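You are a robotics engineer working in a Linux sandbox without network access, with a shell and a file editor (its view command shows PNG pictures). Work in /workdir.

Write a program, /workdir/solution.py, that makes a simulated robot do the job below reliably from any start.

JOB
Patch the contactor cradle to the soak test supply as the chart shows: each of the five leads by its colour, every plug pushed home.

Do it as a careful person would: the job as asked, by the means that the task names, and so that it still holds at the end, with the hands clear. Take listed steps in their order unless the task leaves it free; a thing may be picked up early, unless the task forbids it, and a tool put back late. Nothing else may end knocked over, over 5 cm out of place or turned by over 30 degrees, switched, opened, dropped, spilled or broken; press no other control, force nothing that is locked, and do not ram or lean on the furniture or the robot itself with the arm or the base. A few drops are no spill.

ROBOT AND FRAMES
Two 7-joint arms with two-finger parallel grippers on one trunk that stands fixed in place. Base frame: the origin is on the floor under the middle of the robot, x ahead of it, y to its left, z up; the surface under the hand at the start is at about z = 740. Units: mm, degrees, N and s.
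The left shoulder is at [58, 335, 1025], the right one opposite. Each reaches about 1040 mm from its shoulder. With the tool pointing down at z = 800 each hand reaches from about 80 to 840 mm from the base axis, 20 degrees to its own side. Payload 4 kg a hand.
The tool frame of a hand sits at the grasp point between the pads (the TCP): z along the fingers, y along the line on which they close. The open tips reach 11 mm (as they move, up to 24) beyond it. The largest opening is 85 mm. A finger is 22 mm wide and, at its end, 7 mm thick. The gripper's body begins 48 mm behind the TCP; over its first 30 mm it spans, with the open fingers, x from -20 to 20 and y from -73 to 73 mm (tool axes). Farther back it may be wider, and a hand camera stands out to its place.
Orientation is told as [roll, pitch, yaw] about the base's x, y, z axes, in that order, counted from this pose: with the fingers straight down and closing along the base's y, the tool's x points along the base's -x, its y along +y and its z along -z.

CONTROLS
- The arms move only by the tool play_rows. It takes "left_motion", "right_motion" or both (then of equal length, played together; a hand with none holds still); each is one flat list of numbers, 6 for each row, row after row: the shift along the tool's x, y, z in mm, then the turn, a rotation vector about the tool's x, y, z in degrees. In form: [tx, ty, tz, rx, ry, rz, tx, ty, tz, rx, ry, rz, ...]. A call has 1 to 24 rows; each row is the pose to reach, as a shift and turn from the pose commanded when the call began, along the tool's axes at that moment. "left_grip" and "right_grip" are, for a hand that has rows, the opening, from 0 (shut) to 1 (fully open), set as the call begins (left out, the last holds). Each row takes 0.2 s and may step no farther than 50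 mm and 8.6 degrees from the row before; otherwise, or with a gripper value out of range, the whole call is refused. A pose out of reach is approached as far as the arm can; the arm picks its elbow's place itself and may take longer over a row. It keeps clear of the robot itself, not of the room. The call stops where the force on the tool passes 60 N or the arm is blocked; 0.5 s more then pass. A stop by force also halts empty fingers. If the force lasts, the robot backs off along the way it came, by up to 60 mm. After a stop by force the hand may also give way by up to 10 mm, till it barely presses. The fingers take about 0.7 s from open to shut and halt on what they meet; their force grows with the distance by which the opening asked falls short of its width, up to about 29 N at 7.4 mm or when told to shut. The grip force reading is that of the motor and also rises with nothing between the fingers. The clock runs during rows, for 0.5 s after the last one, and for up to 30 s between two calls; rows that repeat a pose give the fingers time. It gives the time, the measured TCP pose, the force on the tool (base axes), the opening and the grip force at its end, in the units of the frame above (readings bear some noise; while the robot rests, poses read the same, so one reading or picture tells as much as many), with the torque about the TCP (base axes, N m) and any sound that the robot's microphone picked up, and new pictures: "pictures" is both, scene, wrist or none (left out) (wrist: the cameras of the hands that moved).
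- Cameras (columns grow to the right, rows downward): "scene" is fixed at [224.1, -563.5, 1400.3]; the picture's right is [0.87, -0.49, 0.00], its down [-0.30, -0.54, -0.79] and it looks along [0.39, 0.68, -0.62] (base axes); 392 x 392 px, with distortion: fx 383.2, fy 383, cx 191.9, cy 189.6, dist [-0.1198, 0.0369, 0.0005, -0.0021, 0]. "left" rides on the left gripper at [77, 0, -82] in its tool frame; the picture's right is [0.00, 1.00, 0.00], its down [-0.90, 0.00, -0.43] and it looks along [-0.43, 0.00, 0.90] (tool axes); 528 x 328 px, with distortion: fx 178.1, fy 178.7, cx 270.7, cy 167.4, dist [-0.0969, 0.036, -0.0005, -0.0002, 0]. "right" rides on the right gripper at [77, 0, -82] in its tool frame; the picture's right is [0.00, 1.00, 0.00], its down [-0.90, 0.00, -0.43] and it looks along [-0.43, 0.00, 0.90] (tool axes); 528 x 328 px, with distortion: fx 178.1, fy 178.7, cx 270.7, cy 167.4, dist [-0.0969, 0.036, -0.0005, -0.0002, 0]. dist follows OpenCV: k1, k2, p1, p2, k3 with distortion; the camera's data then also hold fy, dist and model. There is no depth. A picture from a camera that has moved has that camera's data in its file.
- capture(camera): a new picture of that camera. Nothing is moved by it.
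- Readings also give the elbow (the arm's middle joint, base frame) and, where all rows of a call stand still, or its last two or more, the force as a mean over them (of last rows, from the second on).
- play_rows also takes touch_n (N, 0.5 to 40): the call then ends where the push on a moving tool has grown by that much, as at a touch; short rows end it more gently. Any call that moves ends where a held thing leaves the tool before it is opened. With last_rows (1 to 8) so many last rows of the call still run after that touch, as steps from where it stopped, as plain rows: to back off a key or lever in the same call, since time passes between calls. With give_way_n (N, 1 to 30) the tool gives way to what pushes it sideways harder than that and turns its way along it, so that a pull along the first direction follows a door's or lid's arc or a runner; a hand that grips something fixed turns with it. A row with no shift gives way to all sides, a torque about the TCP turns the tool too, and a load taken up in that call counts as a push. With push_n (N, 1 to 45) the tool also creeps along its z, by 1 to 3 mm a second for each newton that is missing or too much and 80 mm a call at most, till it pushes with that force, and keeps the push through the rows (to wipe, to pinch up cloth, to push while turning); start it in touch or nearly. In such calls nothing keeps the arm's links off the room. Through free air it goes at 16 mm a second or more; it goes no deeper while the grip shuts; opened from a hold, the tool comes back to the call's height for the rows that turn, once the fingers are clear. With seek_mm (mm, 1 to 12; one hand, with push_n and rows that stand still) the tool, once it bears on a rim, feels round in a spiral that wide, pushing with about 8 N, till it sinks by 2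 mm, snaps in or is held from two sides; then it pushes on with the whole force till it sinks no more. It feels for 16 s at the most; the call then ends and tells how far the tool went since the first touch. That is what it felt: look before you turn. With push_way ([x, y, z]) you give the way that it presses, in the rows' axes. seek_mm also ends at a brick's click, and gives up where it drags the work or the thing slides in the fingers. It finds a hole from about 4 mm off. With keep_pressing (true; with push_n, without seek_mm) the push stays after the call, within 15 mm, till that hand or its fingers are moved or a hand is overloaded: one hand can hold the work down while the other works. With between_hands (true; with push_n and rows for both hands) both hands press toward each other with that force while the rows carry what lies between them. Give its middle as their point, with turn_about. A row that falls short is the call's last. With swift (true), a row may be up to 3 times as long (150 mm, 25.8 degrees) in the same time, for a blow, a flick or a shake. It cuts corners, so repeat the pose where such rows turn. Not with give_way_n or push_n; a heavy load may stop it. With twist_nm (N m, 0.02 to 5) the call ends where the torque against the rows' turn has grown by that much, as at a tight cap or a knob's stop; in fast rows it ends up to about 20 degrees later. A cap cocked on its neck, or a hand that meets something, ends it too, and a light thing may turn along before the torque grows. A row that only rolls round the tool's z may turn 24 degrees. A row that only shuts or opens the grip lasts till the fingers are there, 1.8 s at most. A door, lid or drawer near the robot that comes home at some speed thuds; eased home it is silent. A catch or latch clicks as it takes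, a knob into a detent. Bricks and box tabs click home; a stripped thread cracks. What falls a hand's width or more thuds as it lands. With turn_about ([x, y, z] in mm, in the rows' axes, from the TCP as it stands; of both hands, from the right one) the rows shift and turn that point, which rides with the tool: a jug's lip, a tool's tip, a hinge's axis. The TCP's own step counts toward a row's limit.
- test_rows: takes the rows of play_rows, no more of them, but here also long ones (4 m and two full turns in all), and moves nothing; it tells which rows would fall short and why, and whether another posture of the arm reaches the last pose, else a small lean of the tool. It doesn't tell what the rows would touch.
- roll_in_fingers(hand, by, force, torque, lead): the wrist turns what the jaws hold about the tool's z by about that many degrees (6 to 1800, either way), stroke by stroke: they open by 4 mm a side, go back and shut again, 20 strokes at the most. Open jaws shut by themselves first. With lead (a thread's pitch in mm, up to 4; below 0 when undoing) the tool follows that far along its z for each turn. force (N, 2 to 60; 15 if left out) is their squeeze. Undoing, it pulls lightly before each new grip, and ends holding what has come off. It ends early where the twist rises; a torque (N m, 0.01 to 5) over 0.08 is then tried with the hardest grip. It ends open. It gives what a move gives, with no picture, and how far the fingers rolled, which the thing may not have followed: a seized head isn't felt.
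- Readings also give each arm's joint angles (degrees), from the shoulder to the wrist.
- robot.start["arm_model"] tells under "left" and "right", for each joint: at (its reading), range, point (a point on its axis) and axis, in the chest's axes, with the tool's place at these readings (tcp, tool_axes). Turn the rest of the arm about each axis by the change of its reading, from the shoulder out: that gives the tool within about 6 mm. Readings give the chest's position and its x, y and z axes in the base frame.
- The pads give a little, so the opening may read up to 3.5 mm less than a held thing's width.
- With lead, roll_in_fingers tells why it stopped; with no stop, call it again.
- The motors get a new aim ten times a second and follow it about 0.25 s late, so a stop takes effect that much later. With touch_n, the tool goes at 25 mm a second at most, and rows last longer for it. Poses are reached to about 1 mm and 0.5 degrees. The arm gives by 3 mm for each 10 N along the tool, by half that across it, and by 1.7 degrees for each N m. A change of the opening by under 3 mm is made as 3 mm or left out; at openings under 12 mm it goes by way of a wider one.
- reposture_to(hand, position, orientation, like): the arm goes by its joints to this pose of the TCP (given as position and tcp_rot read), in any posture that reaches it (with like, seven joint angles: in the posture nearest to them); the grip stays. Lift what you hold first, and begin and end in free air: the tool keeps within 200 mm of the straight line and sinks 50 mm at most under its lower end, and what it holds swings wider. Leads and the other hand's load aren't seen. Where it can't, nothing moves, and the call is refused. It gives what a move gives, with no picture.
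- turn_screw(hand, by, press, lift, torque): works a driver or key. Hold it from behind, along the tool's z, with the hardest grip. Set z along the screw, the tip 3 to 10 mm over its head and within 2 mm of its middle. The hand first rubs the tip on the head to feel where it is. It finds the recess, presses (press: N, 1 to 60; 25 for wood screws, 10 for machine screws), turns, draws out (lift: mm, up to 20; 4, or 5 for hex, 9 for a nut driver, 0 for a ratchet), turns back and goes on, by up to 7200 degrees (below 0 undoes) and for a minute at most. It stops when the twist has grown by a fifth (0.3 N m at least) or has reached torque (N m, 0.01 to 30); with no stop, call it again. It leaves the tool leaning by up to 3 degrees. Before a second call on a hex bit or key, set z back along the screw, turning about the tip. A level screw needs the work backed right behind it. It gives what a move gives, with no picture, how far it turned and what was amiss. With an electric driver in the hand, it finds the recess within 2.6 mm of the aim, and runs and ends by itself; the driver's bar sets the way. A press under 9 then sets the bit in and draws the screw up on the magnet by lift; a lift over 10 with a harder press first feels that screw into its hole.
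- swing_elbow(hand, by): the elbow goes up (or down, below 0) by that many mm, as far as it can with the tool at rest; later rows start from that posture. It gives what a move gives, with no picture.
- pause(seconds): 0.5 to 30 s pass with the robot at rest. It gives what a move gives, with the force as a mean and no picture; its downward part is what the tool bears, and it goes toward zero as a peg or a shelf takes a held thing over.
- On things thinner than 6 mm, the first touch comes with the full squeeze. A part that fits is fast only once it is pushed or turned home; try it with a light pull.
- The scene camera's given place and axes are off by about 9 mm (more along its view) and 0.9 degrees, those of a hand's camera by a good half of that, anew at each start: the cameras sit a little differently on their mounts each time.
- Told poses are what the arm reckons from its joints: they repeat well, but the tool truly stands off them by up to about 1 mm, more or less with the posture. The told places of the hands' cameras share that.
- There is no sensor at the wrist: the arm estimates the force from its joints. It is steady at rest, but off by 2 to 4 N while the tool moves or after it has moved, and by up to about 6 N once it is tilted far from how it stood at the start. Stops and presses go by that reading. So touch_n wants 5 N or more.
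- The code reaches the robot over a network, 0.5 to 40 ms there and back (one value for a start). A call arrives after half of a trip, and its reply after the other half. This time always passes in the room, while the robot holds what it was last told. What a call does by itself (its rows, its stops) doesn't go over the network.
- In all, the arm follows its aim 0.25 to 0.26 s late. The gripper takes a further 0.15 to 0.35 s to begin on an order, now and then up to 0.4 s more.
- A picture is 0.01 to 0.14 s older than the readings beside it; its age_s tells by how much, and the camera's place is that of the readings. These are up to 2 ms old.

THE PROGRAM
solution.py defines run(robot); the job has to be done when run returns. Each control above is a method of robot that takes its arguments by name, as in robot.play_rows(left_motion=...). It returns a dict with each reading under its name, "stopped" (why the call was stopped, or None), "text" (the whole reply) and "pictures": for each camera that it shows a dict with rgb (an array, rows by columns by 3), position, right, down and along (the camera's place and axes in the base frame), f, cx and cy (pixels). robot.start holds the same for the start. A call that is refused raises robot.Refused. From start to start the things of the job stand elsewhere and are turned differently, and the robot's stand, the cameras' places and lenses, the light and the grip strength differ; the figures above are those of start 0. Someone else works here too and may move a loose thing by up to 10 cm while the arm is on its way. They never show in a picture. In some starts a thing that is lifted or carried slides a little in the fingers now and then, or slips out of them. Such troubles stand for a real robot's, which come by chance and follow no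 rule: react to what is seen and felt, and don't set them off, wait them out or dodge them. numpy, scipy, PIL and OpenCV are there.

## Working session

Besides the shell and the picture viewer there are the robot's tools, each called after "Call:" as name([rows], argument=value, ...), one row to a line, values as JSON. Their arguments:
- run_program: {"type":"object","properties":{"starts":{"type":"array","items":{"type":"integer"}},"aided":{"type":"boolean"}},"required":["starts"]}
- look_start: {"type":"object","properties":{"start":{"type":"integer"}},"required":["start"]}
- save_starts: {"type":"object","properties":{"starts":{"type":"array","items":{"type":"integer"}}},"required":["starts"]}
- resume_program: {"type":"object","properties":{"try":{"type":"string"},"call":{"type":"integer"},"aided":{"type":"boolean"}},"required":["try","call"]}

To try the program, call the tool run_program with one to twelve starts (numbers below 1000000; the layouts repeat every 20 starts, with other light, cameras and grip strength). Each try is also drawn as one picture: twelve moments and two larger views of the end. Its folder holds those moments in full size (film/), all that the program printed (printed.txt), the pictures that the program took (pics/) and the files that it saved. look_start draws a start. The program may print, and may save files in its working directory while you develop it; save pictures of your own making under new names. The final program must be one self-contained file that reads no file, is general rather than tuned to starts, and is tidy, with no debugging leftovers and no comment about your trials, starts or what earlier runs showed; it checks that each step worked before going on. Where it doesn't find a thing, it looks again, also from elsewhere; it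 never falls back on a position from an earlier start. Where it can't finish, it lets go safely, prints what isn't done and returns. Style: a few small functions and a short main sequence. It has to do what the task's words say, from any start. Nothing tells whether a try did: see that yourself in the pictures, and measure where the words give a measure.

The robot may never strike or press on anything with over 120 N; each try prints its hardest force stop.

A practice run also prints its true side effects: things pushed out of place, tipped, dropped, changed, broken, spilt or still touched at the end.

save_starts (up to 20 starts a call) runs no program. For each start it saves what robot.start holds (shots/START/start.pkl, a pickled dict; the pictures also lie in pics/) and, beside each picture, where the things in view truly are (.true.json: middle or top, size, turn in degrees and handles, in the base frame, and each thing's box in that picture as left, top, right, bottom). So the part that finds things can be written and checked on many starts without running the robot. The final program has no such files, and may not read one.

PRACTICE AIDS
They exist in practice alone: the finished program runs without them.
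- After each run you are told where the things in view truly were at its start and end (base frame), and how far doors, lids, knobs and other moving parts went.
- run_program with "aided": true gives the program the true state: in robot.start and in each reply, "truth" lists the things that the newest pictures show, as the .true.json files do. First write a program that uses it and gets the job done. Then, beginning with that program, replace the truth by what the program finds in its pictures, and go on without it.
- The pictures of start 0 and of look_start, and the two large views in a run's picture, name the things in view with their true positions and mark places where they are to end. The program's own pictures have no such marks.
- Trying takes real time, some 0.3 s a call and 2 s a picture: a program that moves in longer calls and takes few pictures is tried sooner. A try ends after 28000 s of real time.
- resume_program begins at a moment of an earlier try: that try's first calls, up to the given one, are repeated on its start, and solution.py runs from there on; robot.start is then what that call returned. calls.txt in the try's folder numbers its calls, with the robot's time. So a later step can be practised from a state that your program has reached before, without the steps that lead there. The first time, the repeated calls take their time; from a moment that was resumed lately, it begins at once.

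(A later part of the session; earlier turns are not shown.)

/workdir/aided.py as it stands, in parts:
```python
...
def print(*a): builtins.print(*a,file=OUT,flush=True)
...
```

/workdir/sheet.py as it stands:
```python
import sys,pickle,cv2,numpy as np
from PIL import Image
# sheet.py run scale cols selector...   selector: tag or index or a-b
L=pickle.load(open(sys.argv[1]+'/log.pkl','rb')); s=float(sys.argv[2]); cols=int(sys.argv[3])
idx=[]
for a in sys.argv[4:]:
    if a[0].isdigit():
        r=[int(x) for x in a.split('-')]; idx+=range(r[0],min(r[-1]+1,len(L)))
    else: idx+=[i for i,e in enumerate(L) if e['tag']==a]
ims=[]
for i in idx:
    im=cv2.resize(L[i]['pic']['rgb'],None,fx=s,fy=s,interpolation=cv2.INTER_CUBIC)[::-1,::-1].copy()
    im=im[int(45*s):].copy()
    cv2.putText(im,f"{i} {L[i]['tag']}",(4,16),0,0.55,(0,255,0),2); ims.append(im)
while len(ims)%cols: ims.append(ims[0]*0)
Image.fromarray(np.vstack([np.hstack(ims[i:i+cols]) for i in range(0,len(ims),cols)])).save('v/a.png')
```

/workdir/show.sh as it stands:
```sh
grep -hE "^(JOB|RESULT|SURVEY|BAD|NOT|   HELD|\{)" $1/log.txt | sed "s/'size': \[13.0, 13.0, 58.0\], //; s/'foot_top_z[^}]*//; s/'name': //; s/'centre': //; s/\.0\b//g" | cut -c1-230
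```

```bash
cd /workdir; for r in runs/00[89]* runs/01*; do echo $r; sh show.sh $r | sed 's/array//g; s/  */ /g' | tr '\n' ' ' | sed 's/JOB/\n/g; s/HELD//g; s/RESULT [a-z]* [0-9LA]*\( V\)*//g; s/SURVEY/\nS/g' ; echo; done
```

```text
runs/008_start0
{'cradle': ([591.3, -68.8, 778. , 0.5]), 'supply': ([589. , 137.6, 778. , 0.6])} 
S right [-0.4 1.2 -2. -0.1 -0.1 0.3] {'cradle': ([594. , -69.5, 778.1, -0.1]), 'supply': ([594.1, 140.5, 778. , 0. ])} [7, 6, 6, 6, 6, 6] 0.06948544187209522 
S left [ 8.1 4.1 7. 0.1 -0.1 0.1] {'cradle': ([594.7, -68. , 778.1, -0.1]), 'supply': ([594.7, 142.5, 778.1, 0. ])} [7, 7, 6, 6, 7, 6] 0.13115568835751237 
 brown 1 [468, 19, 746] 21 90 right 549   lifted [ 39.8 0.6 -21.3] 90 12.7   aim [ 40.2 -0.2 -21.2] 90 12.7  True True depth [16.2 -0. 0. ]   END [([-12. , -0.5, -0.1])] [ 0.8 -0.3 -1. ] 
 brown L1 [462, 83, 746] 49 90 left 474   lifted [ 40.2 0.4 -20.8] 90 12.7   aim [ 40.9 -0.8 -21.3] 90 13.3  True True depth [14.3 -1.1 -0.4]   END [([-13.7, -2.5, -0.1])] [0.9 0.2 1. ] 
 red A1 [544, 148, 746] 5 90 left 565   lifted [ 39.8 -0.9 -21.1] 90 13.3   aim [ 38.7 -1.4 -21.4] 90 13.3  True True depth [16.8 -0.5 -0.2]   END [([-12.8, -2. , -0.1])] [-0.2 -0.4 0.4] 
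 red 24 V [539, 202, 747] 18 89 left 512   lifted [ 40.4 -1.7 -22.7] 90 13.3   aim [ 39.9 -0.7 -22.3] 90 13.3  True True depth [15.7 -1. -0.1]   END [([-12.7, -2.5, -0.1])] [-1.3 2.8 -2.9] 
 blue A2 [517, -95, 746] 15 90 right 498   lifted [ 40.7 0.4 -21.3] 90 12.7   aim [ 40.4 -0.2 -21.6] 90 12.7  True True depth [15.8 -0.3 -0.3]   END [([-12.9, -0.5, -0.1])] [1.1 0.5 0.9] 
 blue 0 V [515, -44, 746] 23 90 left 567   lifted [ 39.8 -0.5 -21.7] 90 12.7   aim [ 40.4 -1.1 -21.2] 90 13.3  True True depth [15.8 -1.1 -0.4]   END [([-12.7, -2.5, -0.1])] [-0.8 -0.3 0.7] 
 black L2 [444, -133, 746] 4 90 left 571   lifted [ 40.4 -0.3 -23.4] 90 12.7   aim [ 41.9 -0.8 -23.3] 90 13.3  True True depth [15. -1.4 -0.1]   END [([-12.7, -2.5, -0.1])] [-0.1 -1.3 -0.6] 
 black 3 [444, -143, 747] -71 90 right 530   lifted [ 40.6 0.4 -22.1] 90 13.3   aim [ 40.1 -0. -21.4] 90 12.7  True True depth [16.3 -0.3 -0.4]   END [([-12. , -0.5, -0.1])] [ 1.3 -0.1 0.2] 
 grey 5 [577, 252, 746] 52 90 left 635 BADGRIP grey 5 0   nothing   nothing 
 grey L3 [544, 281, 746] 51 90 left 497   lifted [ 39. -0.8 -20.7] 90 12.7   aim [ 39.5 -0.5 -20.7] 90 12.7  True True depth [16.3 -1.4 -0.5]   END [([-13.7, -2.5, -0.1])] [0. 0. 0.3] 
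runs/008_start13
{'cradle': ([ 650.2, -118.7, 778. , -0.3]), 'supply': ([651.7, 94. , 778. , -0.5])} 
S right [ 1.3 -0.4 -0.3 0.3 -0.2 -0.1] {'cradle': ([ 645.6, -118.4, 778. , -0. ]), 'supply': ([645.6, 91.4, 778. , -0. ])} [6, 7, 7, 7, 6, 6] 0.09981070358664368 
S left [ 2.1 0.1 1.3 -0.2 0.2 0. ] {'cradle': ([ 645.3, -118.3, 778. , -0.2]), 'supply': ([645.6, 91.9, 778.1, -0.1])} [6, 7, 7, 7, 6, 6] 0.13355192065032573 
 brown 1 [566, -34, 746] -34 90 right 568   lifted [ 39.4 0.2 -21.4] 90 13.2   aim [ 39.9 -0.4 -21.2] 90 13.2  True True depth [15.5 -1.5 0.1]   END [([-13.6, -0.6, 0. ])] [ 0.5 -0.5 -3.8] 
 brown L1 [592, 10, 746] -36 90 left 558   lifted [ 39.2 -0.5 -20.8] 90 12.9   aim [ 39.6 -0.3 -21.6] 90 12.9  True True depth [15.9 -1.6 -0.4]   END [([-13.7, -1.9, -0.1])] [-0.1 -0.2 -0.2] 
 red A1 [568, 148, 746] 6 90 left 635 BADGRIP red A1 2.4   nothing   nothing 
 red 24 V [499, 173, 749] 204 81 left 580 BADGRIP red 24 V 0   nothing   nothing 
 blue A2 [576, -137, 746] -8 90 right 528   lifted [ 40.8 0.5 -18.8] 98 13.2   aim [ 41.3 -0.4 -18.6] 98 13.2   aim [ 41.2 0.2 -18.1] 90 13.2  True True depth [15.5 -2. -0.2]   END [([-13.5, -1.6, 0. ])] [ 1. 0.8 -2.1] 
 blue 0 V [584, -86, 746] 16 90 right 620   lifted [ 40.7 0.4 -20.1] 90 12.9   aim [ 39.9 0.3 -19.8] 90 12.9  False False depth [13.9 -1.2 -2.2]   END [([-16.6, -1.4, 0. ])] [ 1.3 2.2 -2.2] 
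 black L2 [512, -202, 746] 31 90 right 687   lifted [ 39.1 1. -19.5] 90 13.2   aim [ 38.7 -0.1 -19.3] 90 12.9  False False depth [ 2.5 4.5 -5.3]   END [] [ 3.3 0. -0.1] 
 black 3 [615, 129, 748] 28 83 right 659   lifted [ 40. 0.9 -23.7] 83 12.9   aim [ 39.4 -0.1 -24.1] 83 12.9   aim [ 39.6 0.6 -23.9] 90 12.9  True True depth [15.5 -1.5 -0.7]   END [([-13.6, -1.6, 0. ])] [ 2.1 1.6 -1.3] 
 grey 5 [553, 162, 747] 6 92 right 651   lifted [ 39.6 0.6 -19.8] 92 12.9   aim [ 39.9 0.3 -19.5] 92 12.9  False True depth [15.4 -1.3 -1.1]   END [([-13.6, -1.6, 0. ])] [ 2.3 1.3 -0.3] 
 grey L3 [503, 152, 746] 63 90 left 564 BADGRIP grey L3 0   nothing   nothing 
runs/008_start16
{'supply': ([597.8, 189.3, 778. , -1.1]), 'cradle': ([593.6, -19.9, 778. , -1.3])} 
S right [ 1.9 -1.1 -3.1 -0.6 -0.2 -0.6] {'supply': ([596.5, 191.1, 778.1, -0.1]), 'cradle': ([596.1, -18.9, 778.1, -0.2])} [6, 7, 7, 7, 8, 6] 0.12071921953286123 
S left [-5.7 5.3 1. -0.3 -0.3 -0.3] {'supply': ([595. , 190.7, 777.9, -0.1]), 'cradle': ([594.8, -19.4, 778.1, -0. ])} [3, 3, 3, 7, 6, 4] 0.10105739712024615 
 brown 1 [541, 64, 746] 4 90 left 558   lifted [ 39.5 0. -21. ] 90 12.9   aim [ 39.4 -0. -21.6] 90 12.9  True True depth [16.9 -0.7 -0.2]   END [([-12.8, -0.6, -0.1])] [-0.7 0.9 0.9] 
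 brown L1 [538, 112, 746] 4 90 left 472   lifted [ 39.1 0.5 -21.2] 90 12.9   aim [ 39.4 -0.1 -21.5] 90 12.9  True True depth [16.3 -0.9 -0.1]   END [([-13.2, -0.7, 0.1])] [-1.9 -1.3 -0.3] 
 red A1 [504, 165, 746] -15 90 left 538   lifted [ 39.6 -0.2 -20.8] 90 12.9   aim [ 40. -0. -21.5] 90 12.9  True True depth [15.7 -0.9 -0.2]   END [([-13.8, -0.6, -0.1])] [ 0.7 0.3 -0.7] 
 red 24 V [552, 215, 746] -1 90 left 492   lifted [ 38.5 0.5 -21.9] 90 13.1   aim [ 39. 0. -21.3] 90 12.9  True True depth [16. -1. -0.2]   END [([-13. , -0.7, 0.1])] [0.7 0.8 0.6] 
 blue A2 [541, -37, 746] 30 90 right 519   lifted [ 40. 1.5 -21.3] 90 12.9   aim [ 38.9 1.2 -21.2] 90 12.9  False False depth [-0. 0.5 -0.5]   END [] [-1.3 0.4 -1.5] 
 blue 0 V [522, 6, 746] 28 90 left 543   lifted [ 38.8 -0.3 -21.6] 90 12.9   aim [ 39.5 0. -21.5] 90 12.9  True True depth [17.1 -0.8 -0.2]   END [([-12.9, -0.7, 0.1])] [ 0.5 -0.2 0.2] 
 black L2 [510, -89, 747] -32 88 left 554   lifted [ 40. 0.6 -21.3] 89 12.9   aim [ 40.3 0.4 -21.5] 89 12.9  True True depth [14.8 -0.8 -0.2]   END [([-14.1, -0.7, 0.1])] [ 0.8 -0.2 -0.1] 
 black 3 [491, -95, 746] -65 90 left 579   lifted [ 40.9 -0.1 -21.3] 90 12.9   aim [ 41.2 -0.1 -21.4] 90 13.1  True True depth [14.5 -0.7 -0.5]   END [([-13.8, -0.6, -0.1])] [ 0.5 -0.1 -1. ] 
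 grey 5 [541, 251, 746] 49 90 left 602   lifted [ 30.7 1.7 -47.6] 64 13.1   nothing 
 grey L3 [525, 313, 746] 50 90 left 481   lifted [ 38.8 0.2 -21.5] 90 12.9   aim [ 39.1 0.3 -20.7] 90 12.9  True True depth [17.2 -0.8 -0. ]   END [([-13. , -0.7, 0.1])] [0. 0. 0.1] 
runs/008_start5
{'cradle': ([ 636.5, -218.2, 778. , -0.4]), 'supply': ([637.8, -12. , 778. , -0.3])} 
S right [ 5.2 -1.9 1.8 -0.9 -0.2 -0.4] {'cradle': ([ 645.2, -217.6, 778.1, 0.3]), 'supply': ([644.1, -7.4, 778. , 0.3])} [6, 7, 7, 6, 6, 7] 0.12531876401849873 
S left [-3.2 -4.2 -0.1 -0.6 0.3 0. ] {'cradle': ([ 646.1, -219.7, 778.1, 0.1]), 'supply': ([645.3, -9.5, 778. , 0.2])} [8, 6, 5, 6, 6, 5] 0.19427337057727767 
 brown 1 [524, -119, 746] 3 90 right 531 BADGRIP brown 1 0   nothing   nothing 
 brown L1 [522, -71, 746] 3 90 left 574   lifted [ 41.5 0.9 -21.6] 90 12.8   aim [ 41.6 0.4 -20.6] 90 12.8  True True depth [14.4 -0.4 0.2]   END [([-13. , -0.4, 0. ])] [-1.7 0.4 -0.1] 
 red A1 [599, -39, 746] -4 90 right 562   lifted [ 40.7 -0.4 -20.5] 92 12.8   aim [ 40.6 -0.5 -20. ] 92 12.8  False False depth [ 1.1 0.5 -4.1]   END [] [ 0.4 -1.4 -1.5] 
 red 24 V [613, 6, 746] 16 90 right 587   lifted [ 39.6 -0.9 -21.3] 90 13.2   aim [ 40.1 -0.9 -21.1] 90 12.8  True True depth [15.2 -1.9 0. ]   END [([-13.3, -2.6, 0. ])] [ 0.5 -0.6 -1.1] 
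 blue A2 [565, -231, 746] 22 90 right 510   lifted [ 40.1 -0.8 -22. ] 90 13.2   aim [ 39.2 -0.9 -21.1] 90 12.8  True True depth [15.1 -1.7 -0.2]   END [([-13.6, -2.4, -0.1])] [ 0.1 -1. -0.6] 
 blue 0 V [555, -178, 746] 34 90 right 568   lifted [ 39.3 -0.9 -20.9] 90 12.8   aim [ 40.8 -0.8 -20.8] 90 12.8  False False depth [ 1. 6.9 -8.7]   END [] [ 0.2 0. -1.2] 
 black L2 [510, -302, 746] -1 90 right 623   lifted [ 39.4 -0.9 -20.6] 92 12.8   aim [ 40.7 -0.5 -20.4] 92 12.8  True True depth [16.3 -1.9 -1. ]   END [([-17.9, -3.6, 0. ])] [-0.1 0.8 -0.5] 
 black 3 [485, -286, 747] -74 88 right 521 BADGRIP black 3 0   nothing   nothing 
 grey 5 [582, 93, 746] -20 90 right 645 BADGRIP grey 5 0   nothing   nothing 
 grey L3 [598, 138, 746] -20 90 left 612   lifted [ 40.6 -0.1 -23.4] 90 12.8   aim [ 40.3 0.1 -23.6] 90 12.8  False True depth [15. -0.2 0.2]   END [([-13.3, -0.5, 0. ])] [ 0.6 0.4 -0.5] 
runs/01*
grep: runs/01*/log.txt: No such file or directory
```

```bash
cd /workdir; f(){ grep -A9 "JOB $2" runs/008_start$1/log.txt | grep -B3 -A1 BADGRIP | cut -c1-150 | sed 's/  */ /g'; }; f 0 "grey 5"; f 5 "brown 1";  f 5 "black 3"; f 5 "grey 5"; grep -A12 "JOB red A1" runs/008_start13/log.txt | cut -c1-150| sed 's/  */ /g'; python3 sheet.py runs/008_start13 1.1 3 over end; cp v/a.png v/b.png;  python3 sheet.py runs/008_start5 1.1 3 over end
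```

```text
 l 283s [570.2 243.3 790. ] -> [571.9 241. 796.8] [ -0.7 -12.3 52. ] F [ 0. -2.5 5.3] w 23.1 1.1 
 l 284s [570.2 243.3 767.5] -> [569.8 242.7 794.2] [ -0.3 -12.2 51.9] F [-2.5 -1.2 1.3] w 22.4 0.0 stopped in row 1 (left hand): the force on the t
 l 285s [569.8 242.7 794.2] -> [570.9 242.9 794.1] [ 0.2 -12.1 51.8] F [-0.2 0.4 0.4] w 0.0 21.0 
BADGRIP grey 5 0.0
 r 50s [ 513. -119.6 790. ] -> [ 552.2 -137.2 776.7] [ -3.3 -18.3 19.8] F [ 0. -0.1 -0.9] w 21.6 0.1 
 r 51s [ 513. -119.6 767.5] -> [ 553.9 -136.4 767.2] [ -3.2 -18.4 19.8] F [ 0.7 -0.8 0. ] w 21.6 0.0 stopped in row 4 (right hand): the force on
 r 52s [ 553.9 -136.4 767.2] -> [ 553.9 -136.4 767.2] [ -3.3 -18.4 19.8] F [ 0.5 -0.7 -0.5] w 0.0 31.4 
BADGRIP brown 1 0.0
 r 251s [ 482. -275.4 790. ] -> [ 482.4 -220.1 846.3] [ -1.2 -9.6 -46.2] F [-1.2 1. -0.2] w 22.4 0.1 
 r 252s [ 482. -275.4 767.5] -> [ 480.9 -219.2 835.7] [ -1.1 -9.7 -46.2] F [-0.8 0.4 0.8] w 22.4 0.0 
 r 253s [ 482. -275.4 767.5] -> [ 480.9 -219.2 835.7] [ -1.2 -9.7 -46.2] F [-0.8 0.5 0.8] w 0.0 28.2 
BADGRIP black 3 0.0
 r 254s [ 472.3 -241.8 770.5] -> [ 463.7 -205. 839.1] [ -1.1 -9.7 -45.7] F [0.3 0.7 0.5] w 0.0 28.5 
 r 266s [571.7 96.8 790. ] -> [395.5 120.3 873.6] [ 1.7 -8.9 10. ] F [ 0.2 -1.2 -1. ] w 22.0 0.0 
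 r 268s [571.7 96.8 767.5] -> [394.7 121. 851.6] [ 1.7 -8.9 10. ] F [ 0.2 -0.9 -0.7] w 22.0 0.1 
 r 269s [571.7 96.8 767.5] -> [394.6 121. 851.6] [ 1.7 -8.9 10. ] F [ 0.2 -0.8 -0.5] w 0.0 30.2 
BADGRIP grey 5 0.0
 r 270s [538.8 108.7 770.5] -> [360.4 114.6 856.7] [ 1.7 -9. 10. ] F [ 1.5 -0.7 -0.5] w 0.0 30.2 
JOB red A1 [568.0, 148.0, 746.0] 6.0 90 left 635
 l 113s [557.1 146.9 880. ] -> [557.5 146.6 880.1] [ -0.1 -11.9 5.9] F [-0.6 0.6 0.3] w 21.9 0.1 
 l 114s [557.1 146.9 830. ] -> [558.1 147.5 830.3] [ -0.1 -11.8 5.9] F [-1.6 0.9 0.1] w 21.9 0.1 
 l 116s [557.1 146.9 790. ] -> [557.3 146.9 790.4] [ 0. -11.8 5.9] F [ 0. -0.7 -0.6] w 21.9 0.1 
 l 117s [557.1 146.9 767.5] -> [557.3 146.6 778.7] [ 0. -11.8 5.9] F [-1.7 0.8 1.7] w 21.9 0.7 stopped in row 4 (left hand): the force on the t
 l 118s [557.3 146.6 778.7] -> [557.8 147.2 778.8] [ 0. -11.8 6. ] F [0.4 1.3 2. ] w 2.4 36.6 
BADGRIP red A1 2.4
 l 120s [522.5 142.9 781.7] -> [523. 143.6 780.7] [ -0.1 -11.7 6. ] F [-0.2 -0.9 0.9] w 2.4 36.2 ['heard: pop']
 l 121s [522.5 142.9 841.7] -> [522.9 143. 841.8] [ 0. -11.8 6. ] F [ 0.4 0.6 -1.3] w 2.4 35.7 
 HELD nothing
 l 123s [560.4 -46.1 845.2] -> [561.1 -46.1 843.9] [ 0. -12.5 -0.2] F [-1.1 0.7 -0.7] w 2.4 35.2 
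 l 124s [585.4 -46.1 810.2] -> [585.9 -46.4 810.5] [ 0. -12.3 -0.3] F [-4. 1.4 1.6] w 2.4 35.9 
 HELD nothing
```

View /workdir/v/b.png

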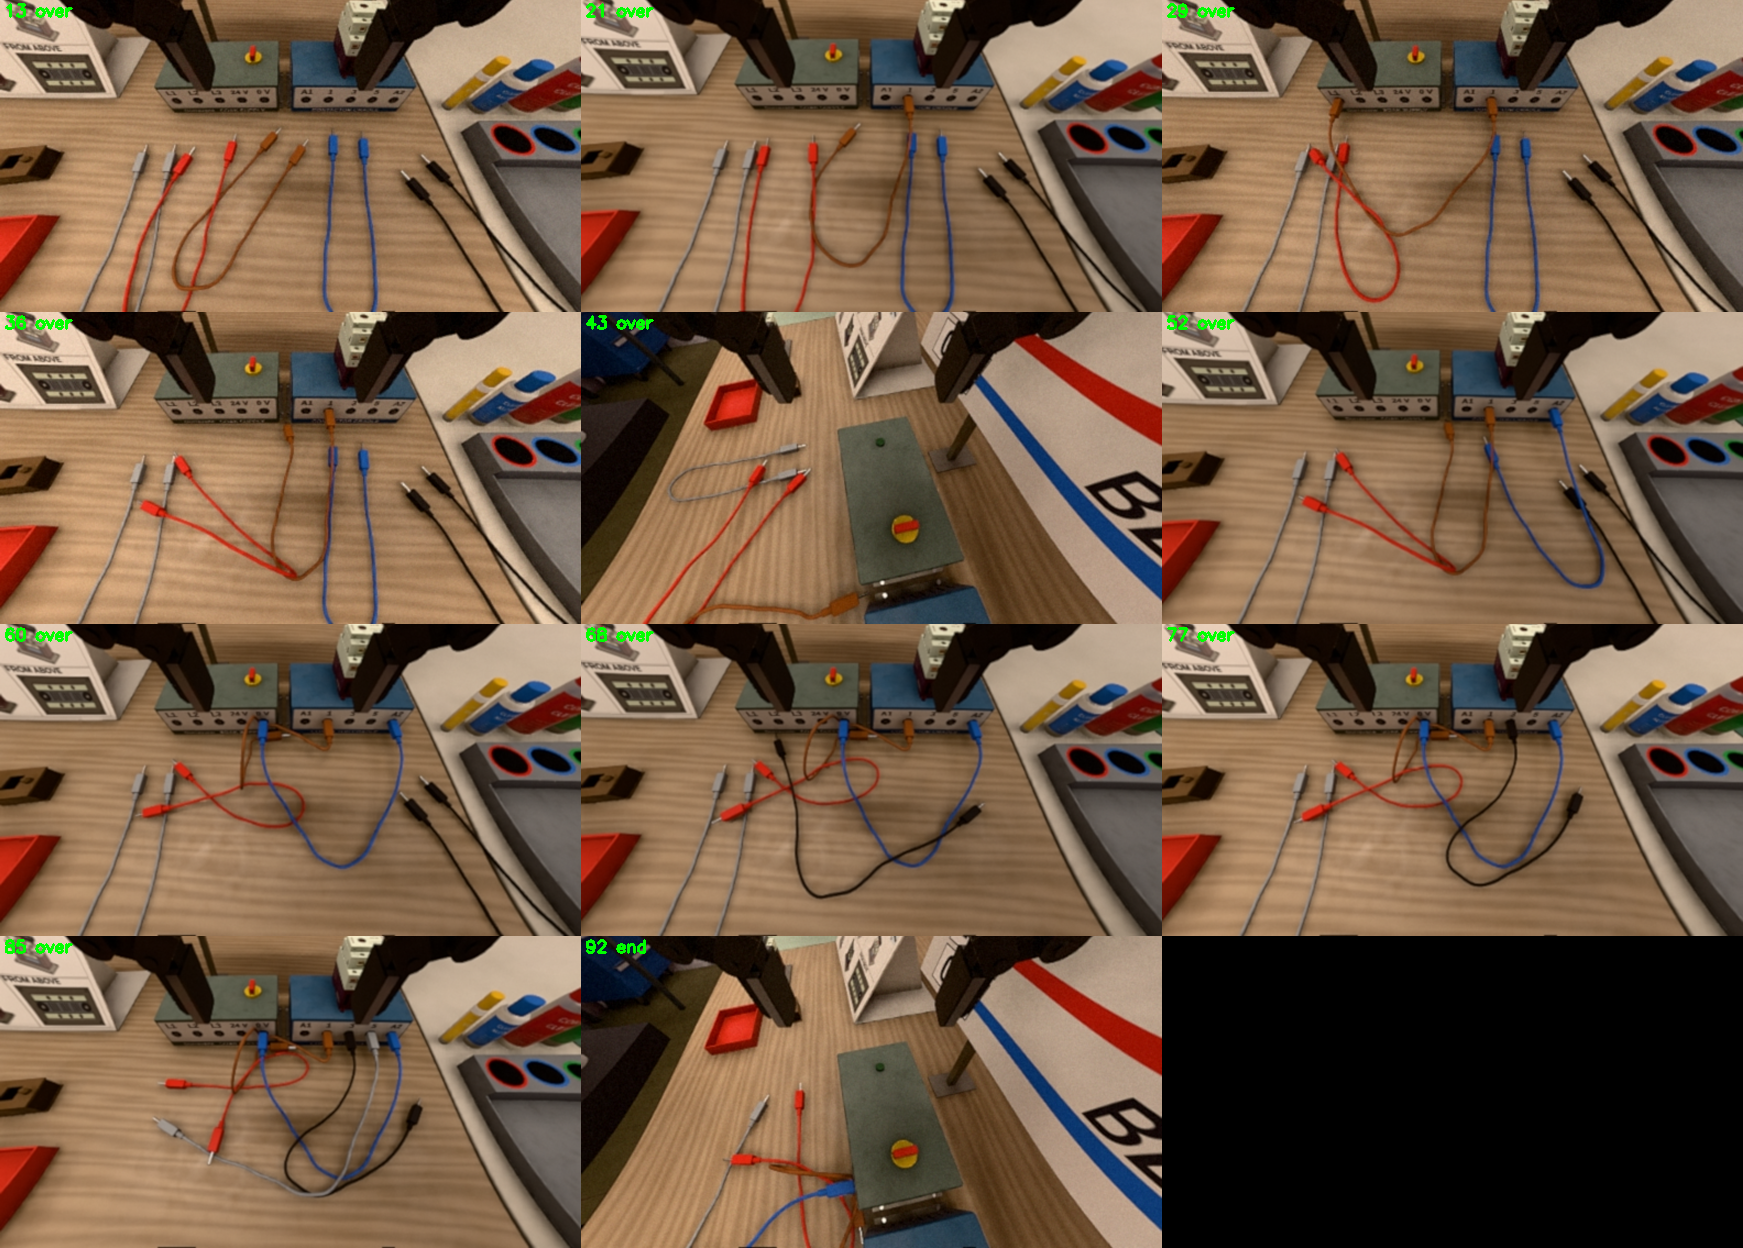

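View /workdir/v/a.png

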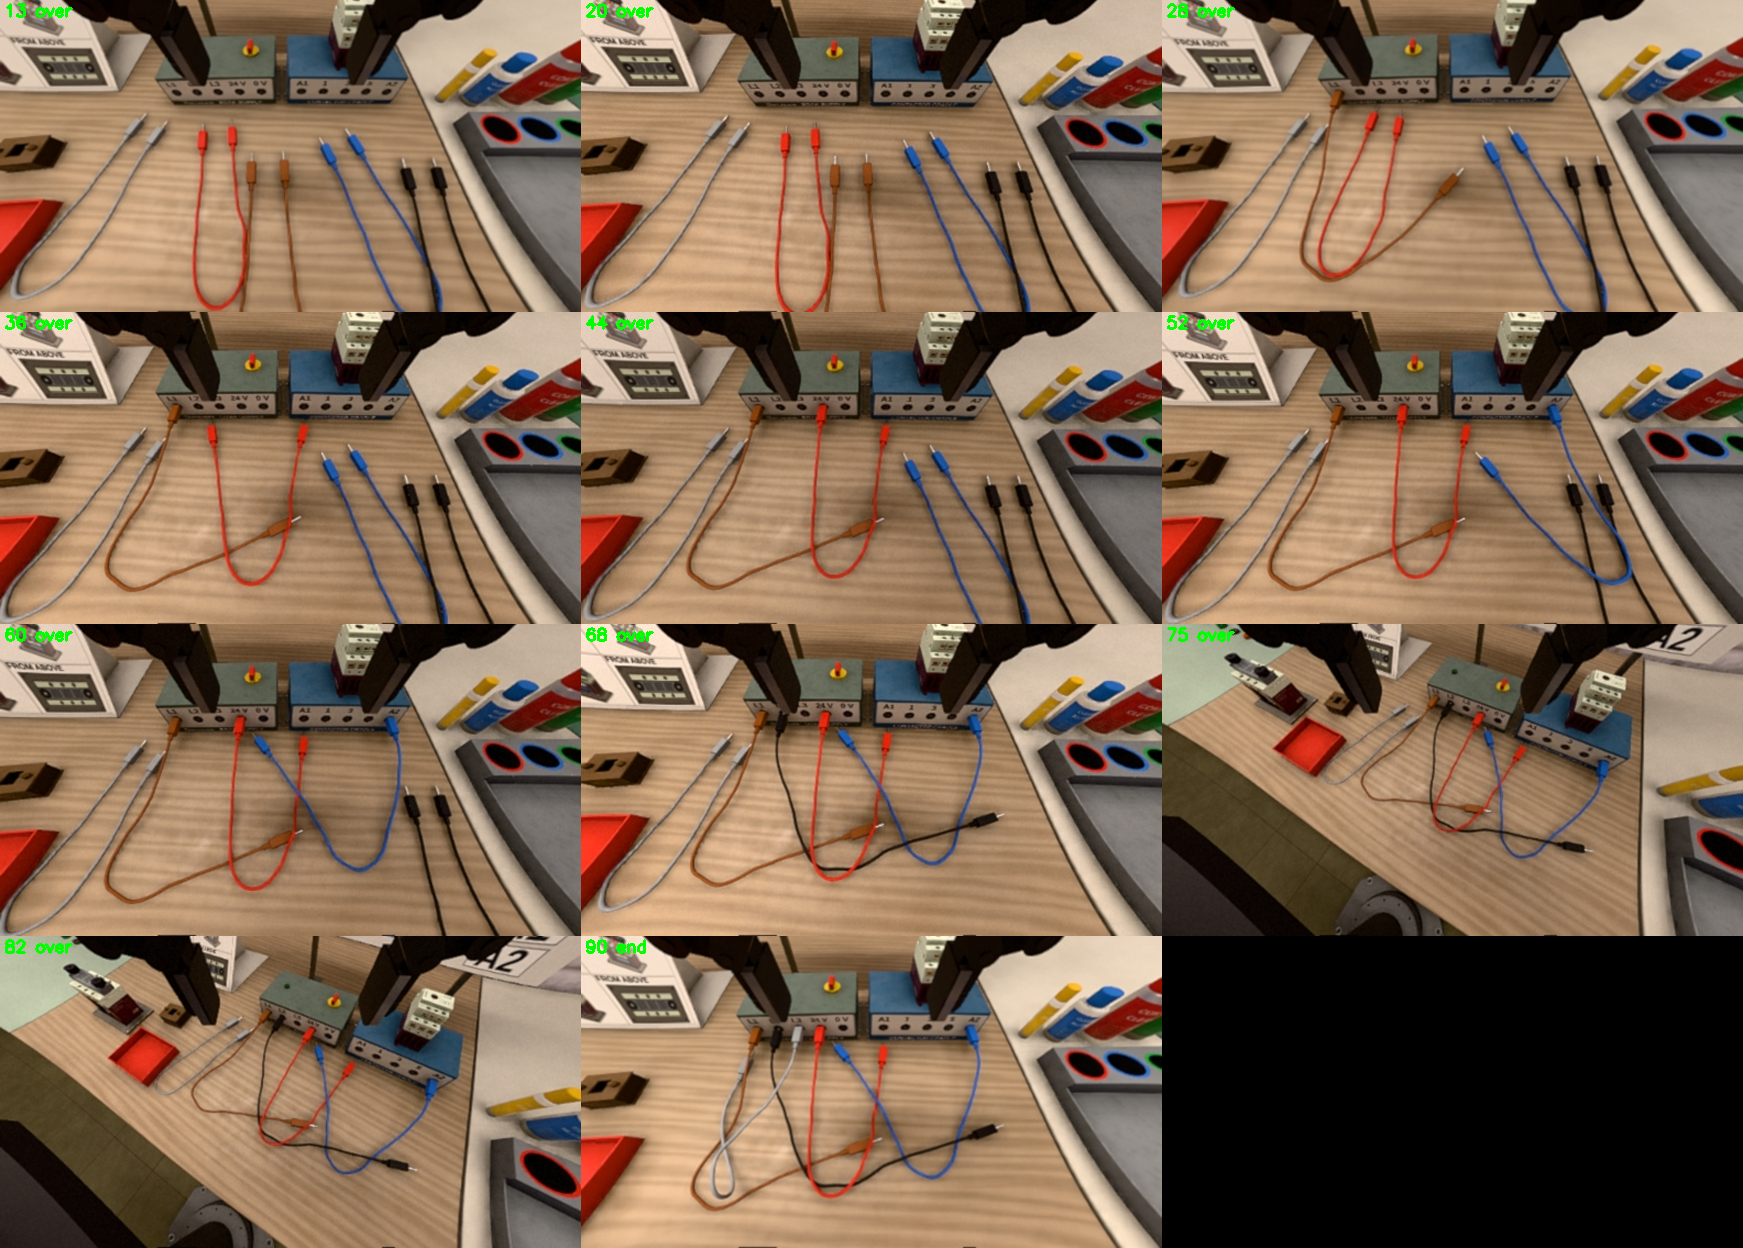

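```bash
cd /workdir; python3 - <<'E'
import re,glob,numpy as np
for f in sorted(glob.glob('runs/00[78]*/log.txt')):
    prev=None; bad=False
    for l in open(f):
        m=re.match(r'\s+([lr]) (\d+)s \[(.*?)\] -> \[(.*?)\] \[(.*?)\] F \[(.*?)\]',l)
        if not m: continue
        a,b,r,F=[np.array(m[i].split(),float) for i in (3,4,5,6)]
        short=np.linalg.norm(a-b)>4 and np.linalg.norm(F)<4 and 'stopped' not in l
        if short and not bad: print(f[5:17],m[1],m[2],'from',prev.get(m[1]),'aim',a,'got',b,r)
        bad=short; prev=prev or {}; prev[m[1]]=(b.round().tolist(),r.round().tolist())
E
grep -n " 4[4-9]\.. s" runs/008_start5/calls.txt | head; grep -n " 24[4-9]\.. s" runs/008_start5/calls.txt | head -8
```

```text
008_start13/ l 132 from ([530.0, -13.0, 948.0], [0.0, -5.0, -0.0]) aim [509.  177.5 880. ] got [519.8  80.7 914.5] [ -2.6  -8.3 -76.1]
008_start13/ l 299 from ([123.0, -15.0, 1060.0], [4.0, -5.0, 79.0]) aim [400. 150. 930.] got [494.3  -5.8 944.4] [  3.7 -16.6  78.3]
008_start13/ l 309 from ([540.0, 82.0, 789.0], [-3.0, -17.0, 143.0]) aim [482.1 111.  830.5] got [543.5  77.1 848.6] [ -2.8 -17.3 142.9]
008_start5/l r 18 from ([538.0, -55.0, 823.0], [-0.0, -25.0, -0.0]) aim [527.6 -24.5 853. ] got [532.1 -40.5 836.9] [  1.  -19.1 -14.5]
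008_start5/l r 46 from ([459.0, -570.0, 1015.0], [-3.0, -6.0, 16.0]) aim [ 400. -150.  930.] got [ 435.9 -195.2  905.2] [ -3.  -18.4  16.8]
008_start5/l r 243 from ([617.0, 26.0, 799.0], [-1.0, -12.0, 2.0]) aim [620.6  26.5 799.1] got [614.7  25.8 799.1] [ -0.9 -11.5   2. ]
008_start5/l l 316 from ([516.0, -115.0, 948.0], [0.0, -6.0, 0.0]) aim [ 330.  520. 1030.] got [ 326.4  519.  1027.7] [-0.3 -0.6  0.3]
36:36 46.5 s play_rows
37:37 47.8 s play_rows
38:38 47.9 s capture
39:39 49.0 s play_rows
40:40 49.0 s capture
41:41 49.9 s play_rows
238:238 244.2 s play_rows
239:239 244.2 s capture
240:240 245.3 s play_rows
241:241 246.8 s play_rows
242:242 246.8 s capture
243:243 249.1 s play_rows
244:244 249.1 s capture
```

```bash
cd /workdir && ls -la && cat core.py
```

```text
total 88
drwxr-xr-x  7 agent agent  4096 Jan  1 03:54 .
drwxr-xr-x 22 root  root   4096 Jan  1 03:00 ..
-rw-r--r--  1 agent agent  5347 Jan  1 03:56 aided.py
-rw-r--r--  1 agent agent  9877 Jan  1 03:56 core.py
-rw-r--r--  1 agent agent   933 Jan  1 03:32 lib.py
drwxr-xr-x  2 agent agent  4096 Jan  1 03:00 pics
drwxr-xr-x 12 agent agent  4096 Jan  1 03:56 runs
-rw-r--r--  1 agent agent   789 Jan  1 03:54 sheet.py
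drwxr-xr-x 22 agent agent  4096 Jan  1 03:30 shots
-rw-r--r--  1 agent agent   183 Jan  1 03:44 show.sh
-rw-r--r--  1 agent agent 15224 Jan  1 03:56 solution.py
drwxr-xr-x  3 agent agent  4096 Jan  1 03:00 start0
-rw-r--r--  1 agent agent  1914 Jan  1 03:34 t1.py
-rw-r--r--  1 agent agent   503 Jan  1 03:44 t2.py
-rw-r--r--  1 agent agent   450 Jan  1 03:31 up.py
drwxr-xr-x  2 agent agent  4096 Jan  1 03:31 v
"""Patch the contactor cradle to the soak test supply with the five leads."""
import cv2
import numpy as np
from scipy.optimize import least_squares
from scipy.spatial.transform import Rotation

# The chart: lead colour -> (supply socket, cradle socket); the sockets as labelled from left to right.
CHART = {"brown": ("L1", "1"), "red": ("24 V", "A1"), "blue": ("0 V", "A2"), "black": ("L2", "3"), "grey": ("L3", "5")}
LABELS = {"supply": ("L1", "L2", "L3", "24 V", "0 V"), "cradle": ("A1", "1", "3", "5", "A2")}

BENCH_Z = 740.0
SOCKET_PITCH, SOCKET_HEIGHT, SOCKET_DISC = 36.0, 38.0, 15.5
PLUG_HALF, PLUG_FRONT, PLUG_TIP = 6.5, 15.0, 33.0
TILT = 12.0
UP = np.array([0.0, 0.0, 1.0])


def turn(axes, *angles):
    return Rotation.from_euler(axes, angles[0] if len(angles) == 1 else angles, degrees=True).as_matrix()


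def tool_axes(yaw, tilt=TILT):
    return turn("yz", -tilt, yaw) @ np.diag([-1.0, 1.0, -1.0])


def heading(yaw):
    return turn("z", yaw)[:, 0]


class Trouble(Exception):
    pass


class View:
    """A picture with its camera model."""

    def __init__(self, picture, mount=np.zeros(6)):
        self.picture, self.rgb = picture, picture["rgb"]
        axes = np.stack([picture["right"], picture["down"], picture["along"]], 1)
        self.origin = picture["position"] + axes @ mount[:3]
        self.axes = axes @ Rotation.from_rotvec(mount[3:], degrees=True).as_matrix()
        self.matrix = np.array([[picture["f"], 0, picture["cx"]], [0, picture["fy"], picture["cy"]], [0, 0, 1]])
        self.dist = np.asarray(picture["dist"], float)

    def project(self, points):
        local = (np.asarray(points) - self.origin) @ self.axes
        depth = np.maximum(local[..., 2], 1.0)
        x, y = local[..., 0] / depth, local[..., 1] / depth
        k1, k2, p1, p2, k3 = self.dist
        r = np.minimum(x * x + y * y, 9.0)
        gain = 1 + r * (k1 + r * (k2 + r * k3))
        u = x * gain + 2 * p1 * x * y + p2 * (r + 2 * x * x)
        v = y * gain + p1 * (r + 2 * y * y) + 2 * p2 * x * y
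        return np.stack([u, v], -1) * np.diag(self.matrix)[:2] + self.matrix[:2, 2]

    def on_plane(self, pixels, point, normal):
        pixels = np.asarray(pixels, float).reshape(-1, 1, 2)
        flat = cv2.undistortPointsIter(pixels, self.matrix, self.dist, None, None, (3, 30, 1e-6))[:, 0]
        rays = np.c_[flat, np.ones(len(flat))] @ self.axes.T
        return self.origin + rays * ((point - self.origin) @ normal / (rays @ normal))[:, None]


class Hand:
    def __init__(self, robot, name):
        self.robot, self.name, self.side = robot, name, 1 if name == "left" else -1
        self.reply = robot.start
        self.aim = self.pose
        self.mount = np.zeros(6)
        self.boxes = {}

    def read(self, what):
        return np.array(self.reply[f"{self.name}_{what}"])

    @property
    def pose(self):
        return self.read("position"), turn("xyz", *self.read("tcp_rot")) @ tool_axes(0, 0)

    def move(self, position=None, axes=None, opening=None, step=35.0, **options):
        """Go in a straight line; returns whether the call ran to its end."""
        start, start_axes = self.aim
        position = start if position is None else np.asarray(position, float)
        axes = start_axes if axes is None else axes
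        twist = Rotation.from_matrix(start_axes.T @ axes).as_rotvec(degrees=True)
        whole = np.r_[start_axes.T @ (position - start), twist]
        count = int(np.ceil(max(np.linalg.norm(whole[:3]) / step, np.linalg.norm(twist) / 7, 1)))
        if count > 24:
            middle = start_axes @ Rotation.from_rotvec(twist / 2, degrees=True).as_matrix()
            return (self.move((start + position) / 2, middle, opening, step, **options)
                    and self.move(position, axes, None, step, **options))
        options[f"{self.name}_motion"] = np.outer(np.arange(1, count + 1) / count, whole).ravel().tolist()
        if opening is not None:
            options[f"{self.name}_grip"] = opening / 85.0
        self.reply = self.robot.play_rows(**options)
        self.aim = self.pose if self.reply["stopped"] else (position, axes)
        DEBUG(self, position)
        return not self.reply["stopped"]

    def look(self):
        reply = self.robot.capture(camera=self.name)
        SHOT(self, reply)
        return View(reply["pictures"][self.name], self.mount)

    def park(self):
        self.move(np.r_[self.aim[0][:2], max(self.aim[0][2], 900.0)])
        self.move([330, 520 * self.side, 1030], tool_axes(0, 0), step=45)


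def dark_discs(view):
    """Outlines of the dark ellipses on a light ground."""
    grey = view.rgb.astype(np.float32).mean(2)
    ground = cv2.morphologyEx(grey, cv2.MORPH_CLOSE, cv2.getStructuringElement(cv2.MORPH_ELLIPSE, (31, 31)))
    fine = cv2.resize(grey / (ground + 1), None, fx=4, fy=4, interpolation=cv2.INTER_CUBIC)
    found = []
    for level in (0.55, 0.45, 0.65):
        for outline in cv2.findContours((fine < level).astype(np.uint8), cv2.RETR_LIST, cv2.CHAIN_APPROX_NONE)[0]:
            if 40 < len(outline) < 500 and cv2.contourArea(outline, True) < -150:
                centre, size, angle = cv2.fitEllipse(outline)
                offsets = (outline[:, 0] - centre) @ turn("z", angle)[:2, :2]
                outline = (outline[:, 0] + 0.5) / 4 - 0.5
                if (np.linalg.norm(offsets / np.maximum(size, 1) * 2, axis=1).std() < 0.05
                        and all(np.linalg.norm(outline.mean(0) - other.mean(0)) > 3 for other in found)):
                    found.append(outline)
    return found


def disc_centre(view, outline, point, normal):
    """The middle of an outline laid on an upright face, if it has a socket's size there."""
    across = np.cross(UP, normal)
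    offset = view.on_plane(outline, point, normal) - point
    (a, b), size, _ = cv2.fitEllipse(np.c_[offset @ across, offset[:, 2]].astype(np.float32))
    return point + a * across + b * UP if np.abs(np.array(size) - SOCKET_DISC).max() < 3 else None


def box_sockets(box):
    """The five sockets, left to right, of a box given as x, y, z of the middle one and the yaw of a plug in it."""
    return box[:3] + np.outer(np.arange(2, -3, -1) * SOCKET_PITCH, heading(box[3] + 90))


def find_boxes(view):
    """Rows of five sockets, told apart by the colour of the box's top."""
    outlines = dark_discs(view)
    level = UP * (BENCH_Z + SOCKET_HEIGHT)
    points = np.array([view.on_plane(o.mean(0), level, UP)[0] for o in outlines]).reshape(-1, 3)
    boxes = {}
    for left in points:
        for right in points:
            span = left - right
            if span[1] < 100 or abs(np.linalg.norm(span) - 4 * SOCKET_PITCH) > 14:
                continue
            box = np.r_[(left + right) / 2, np.degrees(np.arctan2(-span[0], span[1]))]
            gaps = np.linalg.norm(np.linspace(left, right, 5)[:, None] - points, axis=2)
            if gaps.min(1).max() > 4 or any(disc_centre(view, outlines[i], points[i], heading(box[3])) is None
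                                            for i in gaps.argmin(1)):
                continue
            top = view.project(np.linspace(left, right, 40) + 32 * UP + 15 * heading(box[3])).astype(np.float32)
            _, green, blue = np.median(cv2.remap(view.rgb, top[None], None, cv2.INTER_LINEAR)[0], axis=0)
            boxes["cradle" if blue > 1.1 * green else "supply"] = box
    return boxes


def search_boxes(hand):
    boxes = {}
    for x, y in ((440, -30), (440, -130), (440, 100), (390, 0), (470, -80), (470, 50)):
        hand.move([x, y, 930], tool_axes(0, 28), 85)
        boxes.update(find_boxes(hand.look()))
        if len(boxes) == 2:
            return boxes
    raise Trouble("the sockets were not found")


def sight_sockets(view, boxes, within):
    seen = []
    outlines = dark_discs(view)
    for name, box in boxes.items():
        for outline in outlines:
            centre = disc_centre(view, outline, box[:3], heading(box[3]))
            if centre is not None:
                gaps = np.linalg.norm(box_sockets(box) - centre, axis=1)
                if gaps.min() < within:
                    seen.append((name, gaps.argmin(), view.project(centre)))
    return seen


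def survey(hand, boxes):
    """Fit the boxes' places and the camera's seat on this hand to views from several sides."""
    middle = np.mean(list(boxes.values()), axis=0)
    sights = []
    for back, aside, height, yaw, tilt in ((110, -90, 75, 30, 12), (100, -60, 45, 0, 25), (90, 0, 90, 0, 0),
                                           (100, 60, 45, 0, 25), (110, 90, 75, -30, 12), (80, 0, 45, 0, 12)):
        place = middle[:3] + turn("z", middle[3]) @ [-back, aside, height]
        place[1] = hand.side * max(hand.side * place[1], -130)
        hand.move(place, tool_axes(middle[3] + yaw, tilt), 85)
        view = hand.look()
        sights.append((view.picture, sight_sockets(view, boxes, 14)))

    def unpack(values):
        return values[:6], dict(zip(boxes, values[6:].reshape(-1, 4)))

    def errors(values):
        mount, guess = unpack(values)
        sockets = {name: box_sockets(box) for name, box in guess.items()}
        out = [mount / [30, 30, 30, 3, 3, 3], [box[2] - BENCH_Z - SOCKET_HEIGHT for box in guess.values()]]
        for picture, seen in sights:
            view = View(picture, mount)
            out += [view.project(sockets[name][index]) - pixel for name, index, pixel in seen]
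        return np.concatenate(out)

    fit = least_squares(errors, np.r_[np.zeros(6), np.ravel(list(boxes.values()))], loss="soft_l1")
    hand.mount, hand.boxes = unpack(fit.x)
    print("SURVEY", hand.name, hand.mount.round(2), hand.boxes, [len(s) for _, s in sights], fit.fun.std())


def socket_pose(hand, label):
    for name, labels in LABELS.items():
        if label in labels:
            box = hand.boxes[name]
            return box_sockets(box)[labels.index(label)], box[3]
```

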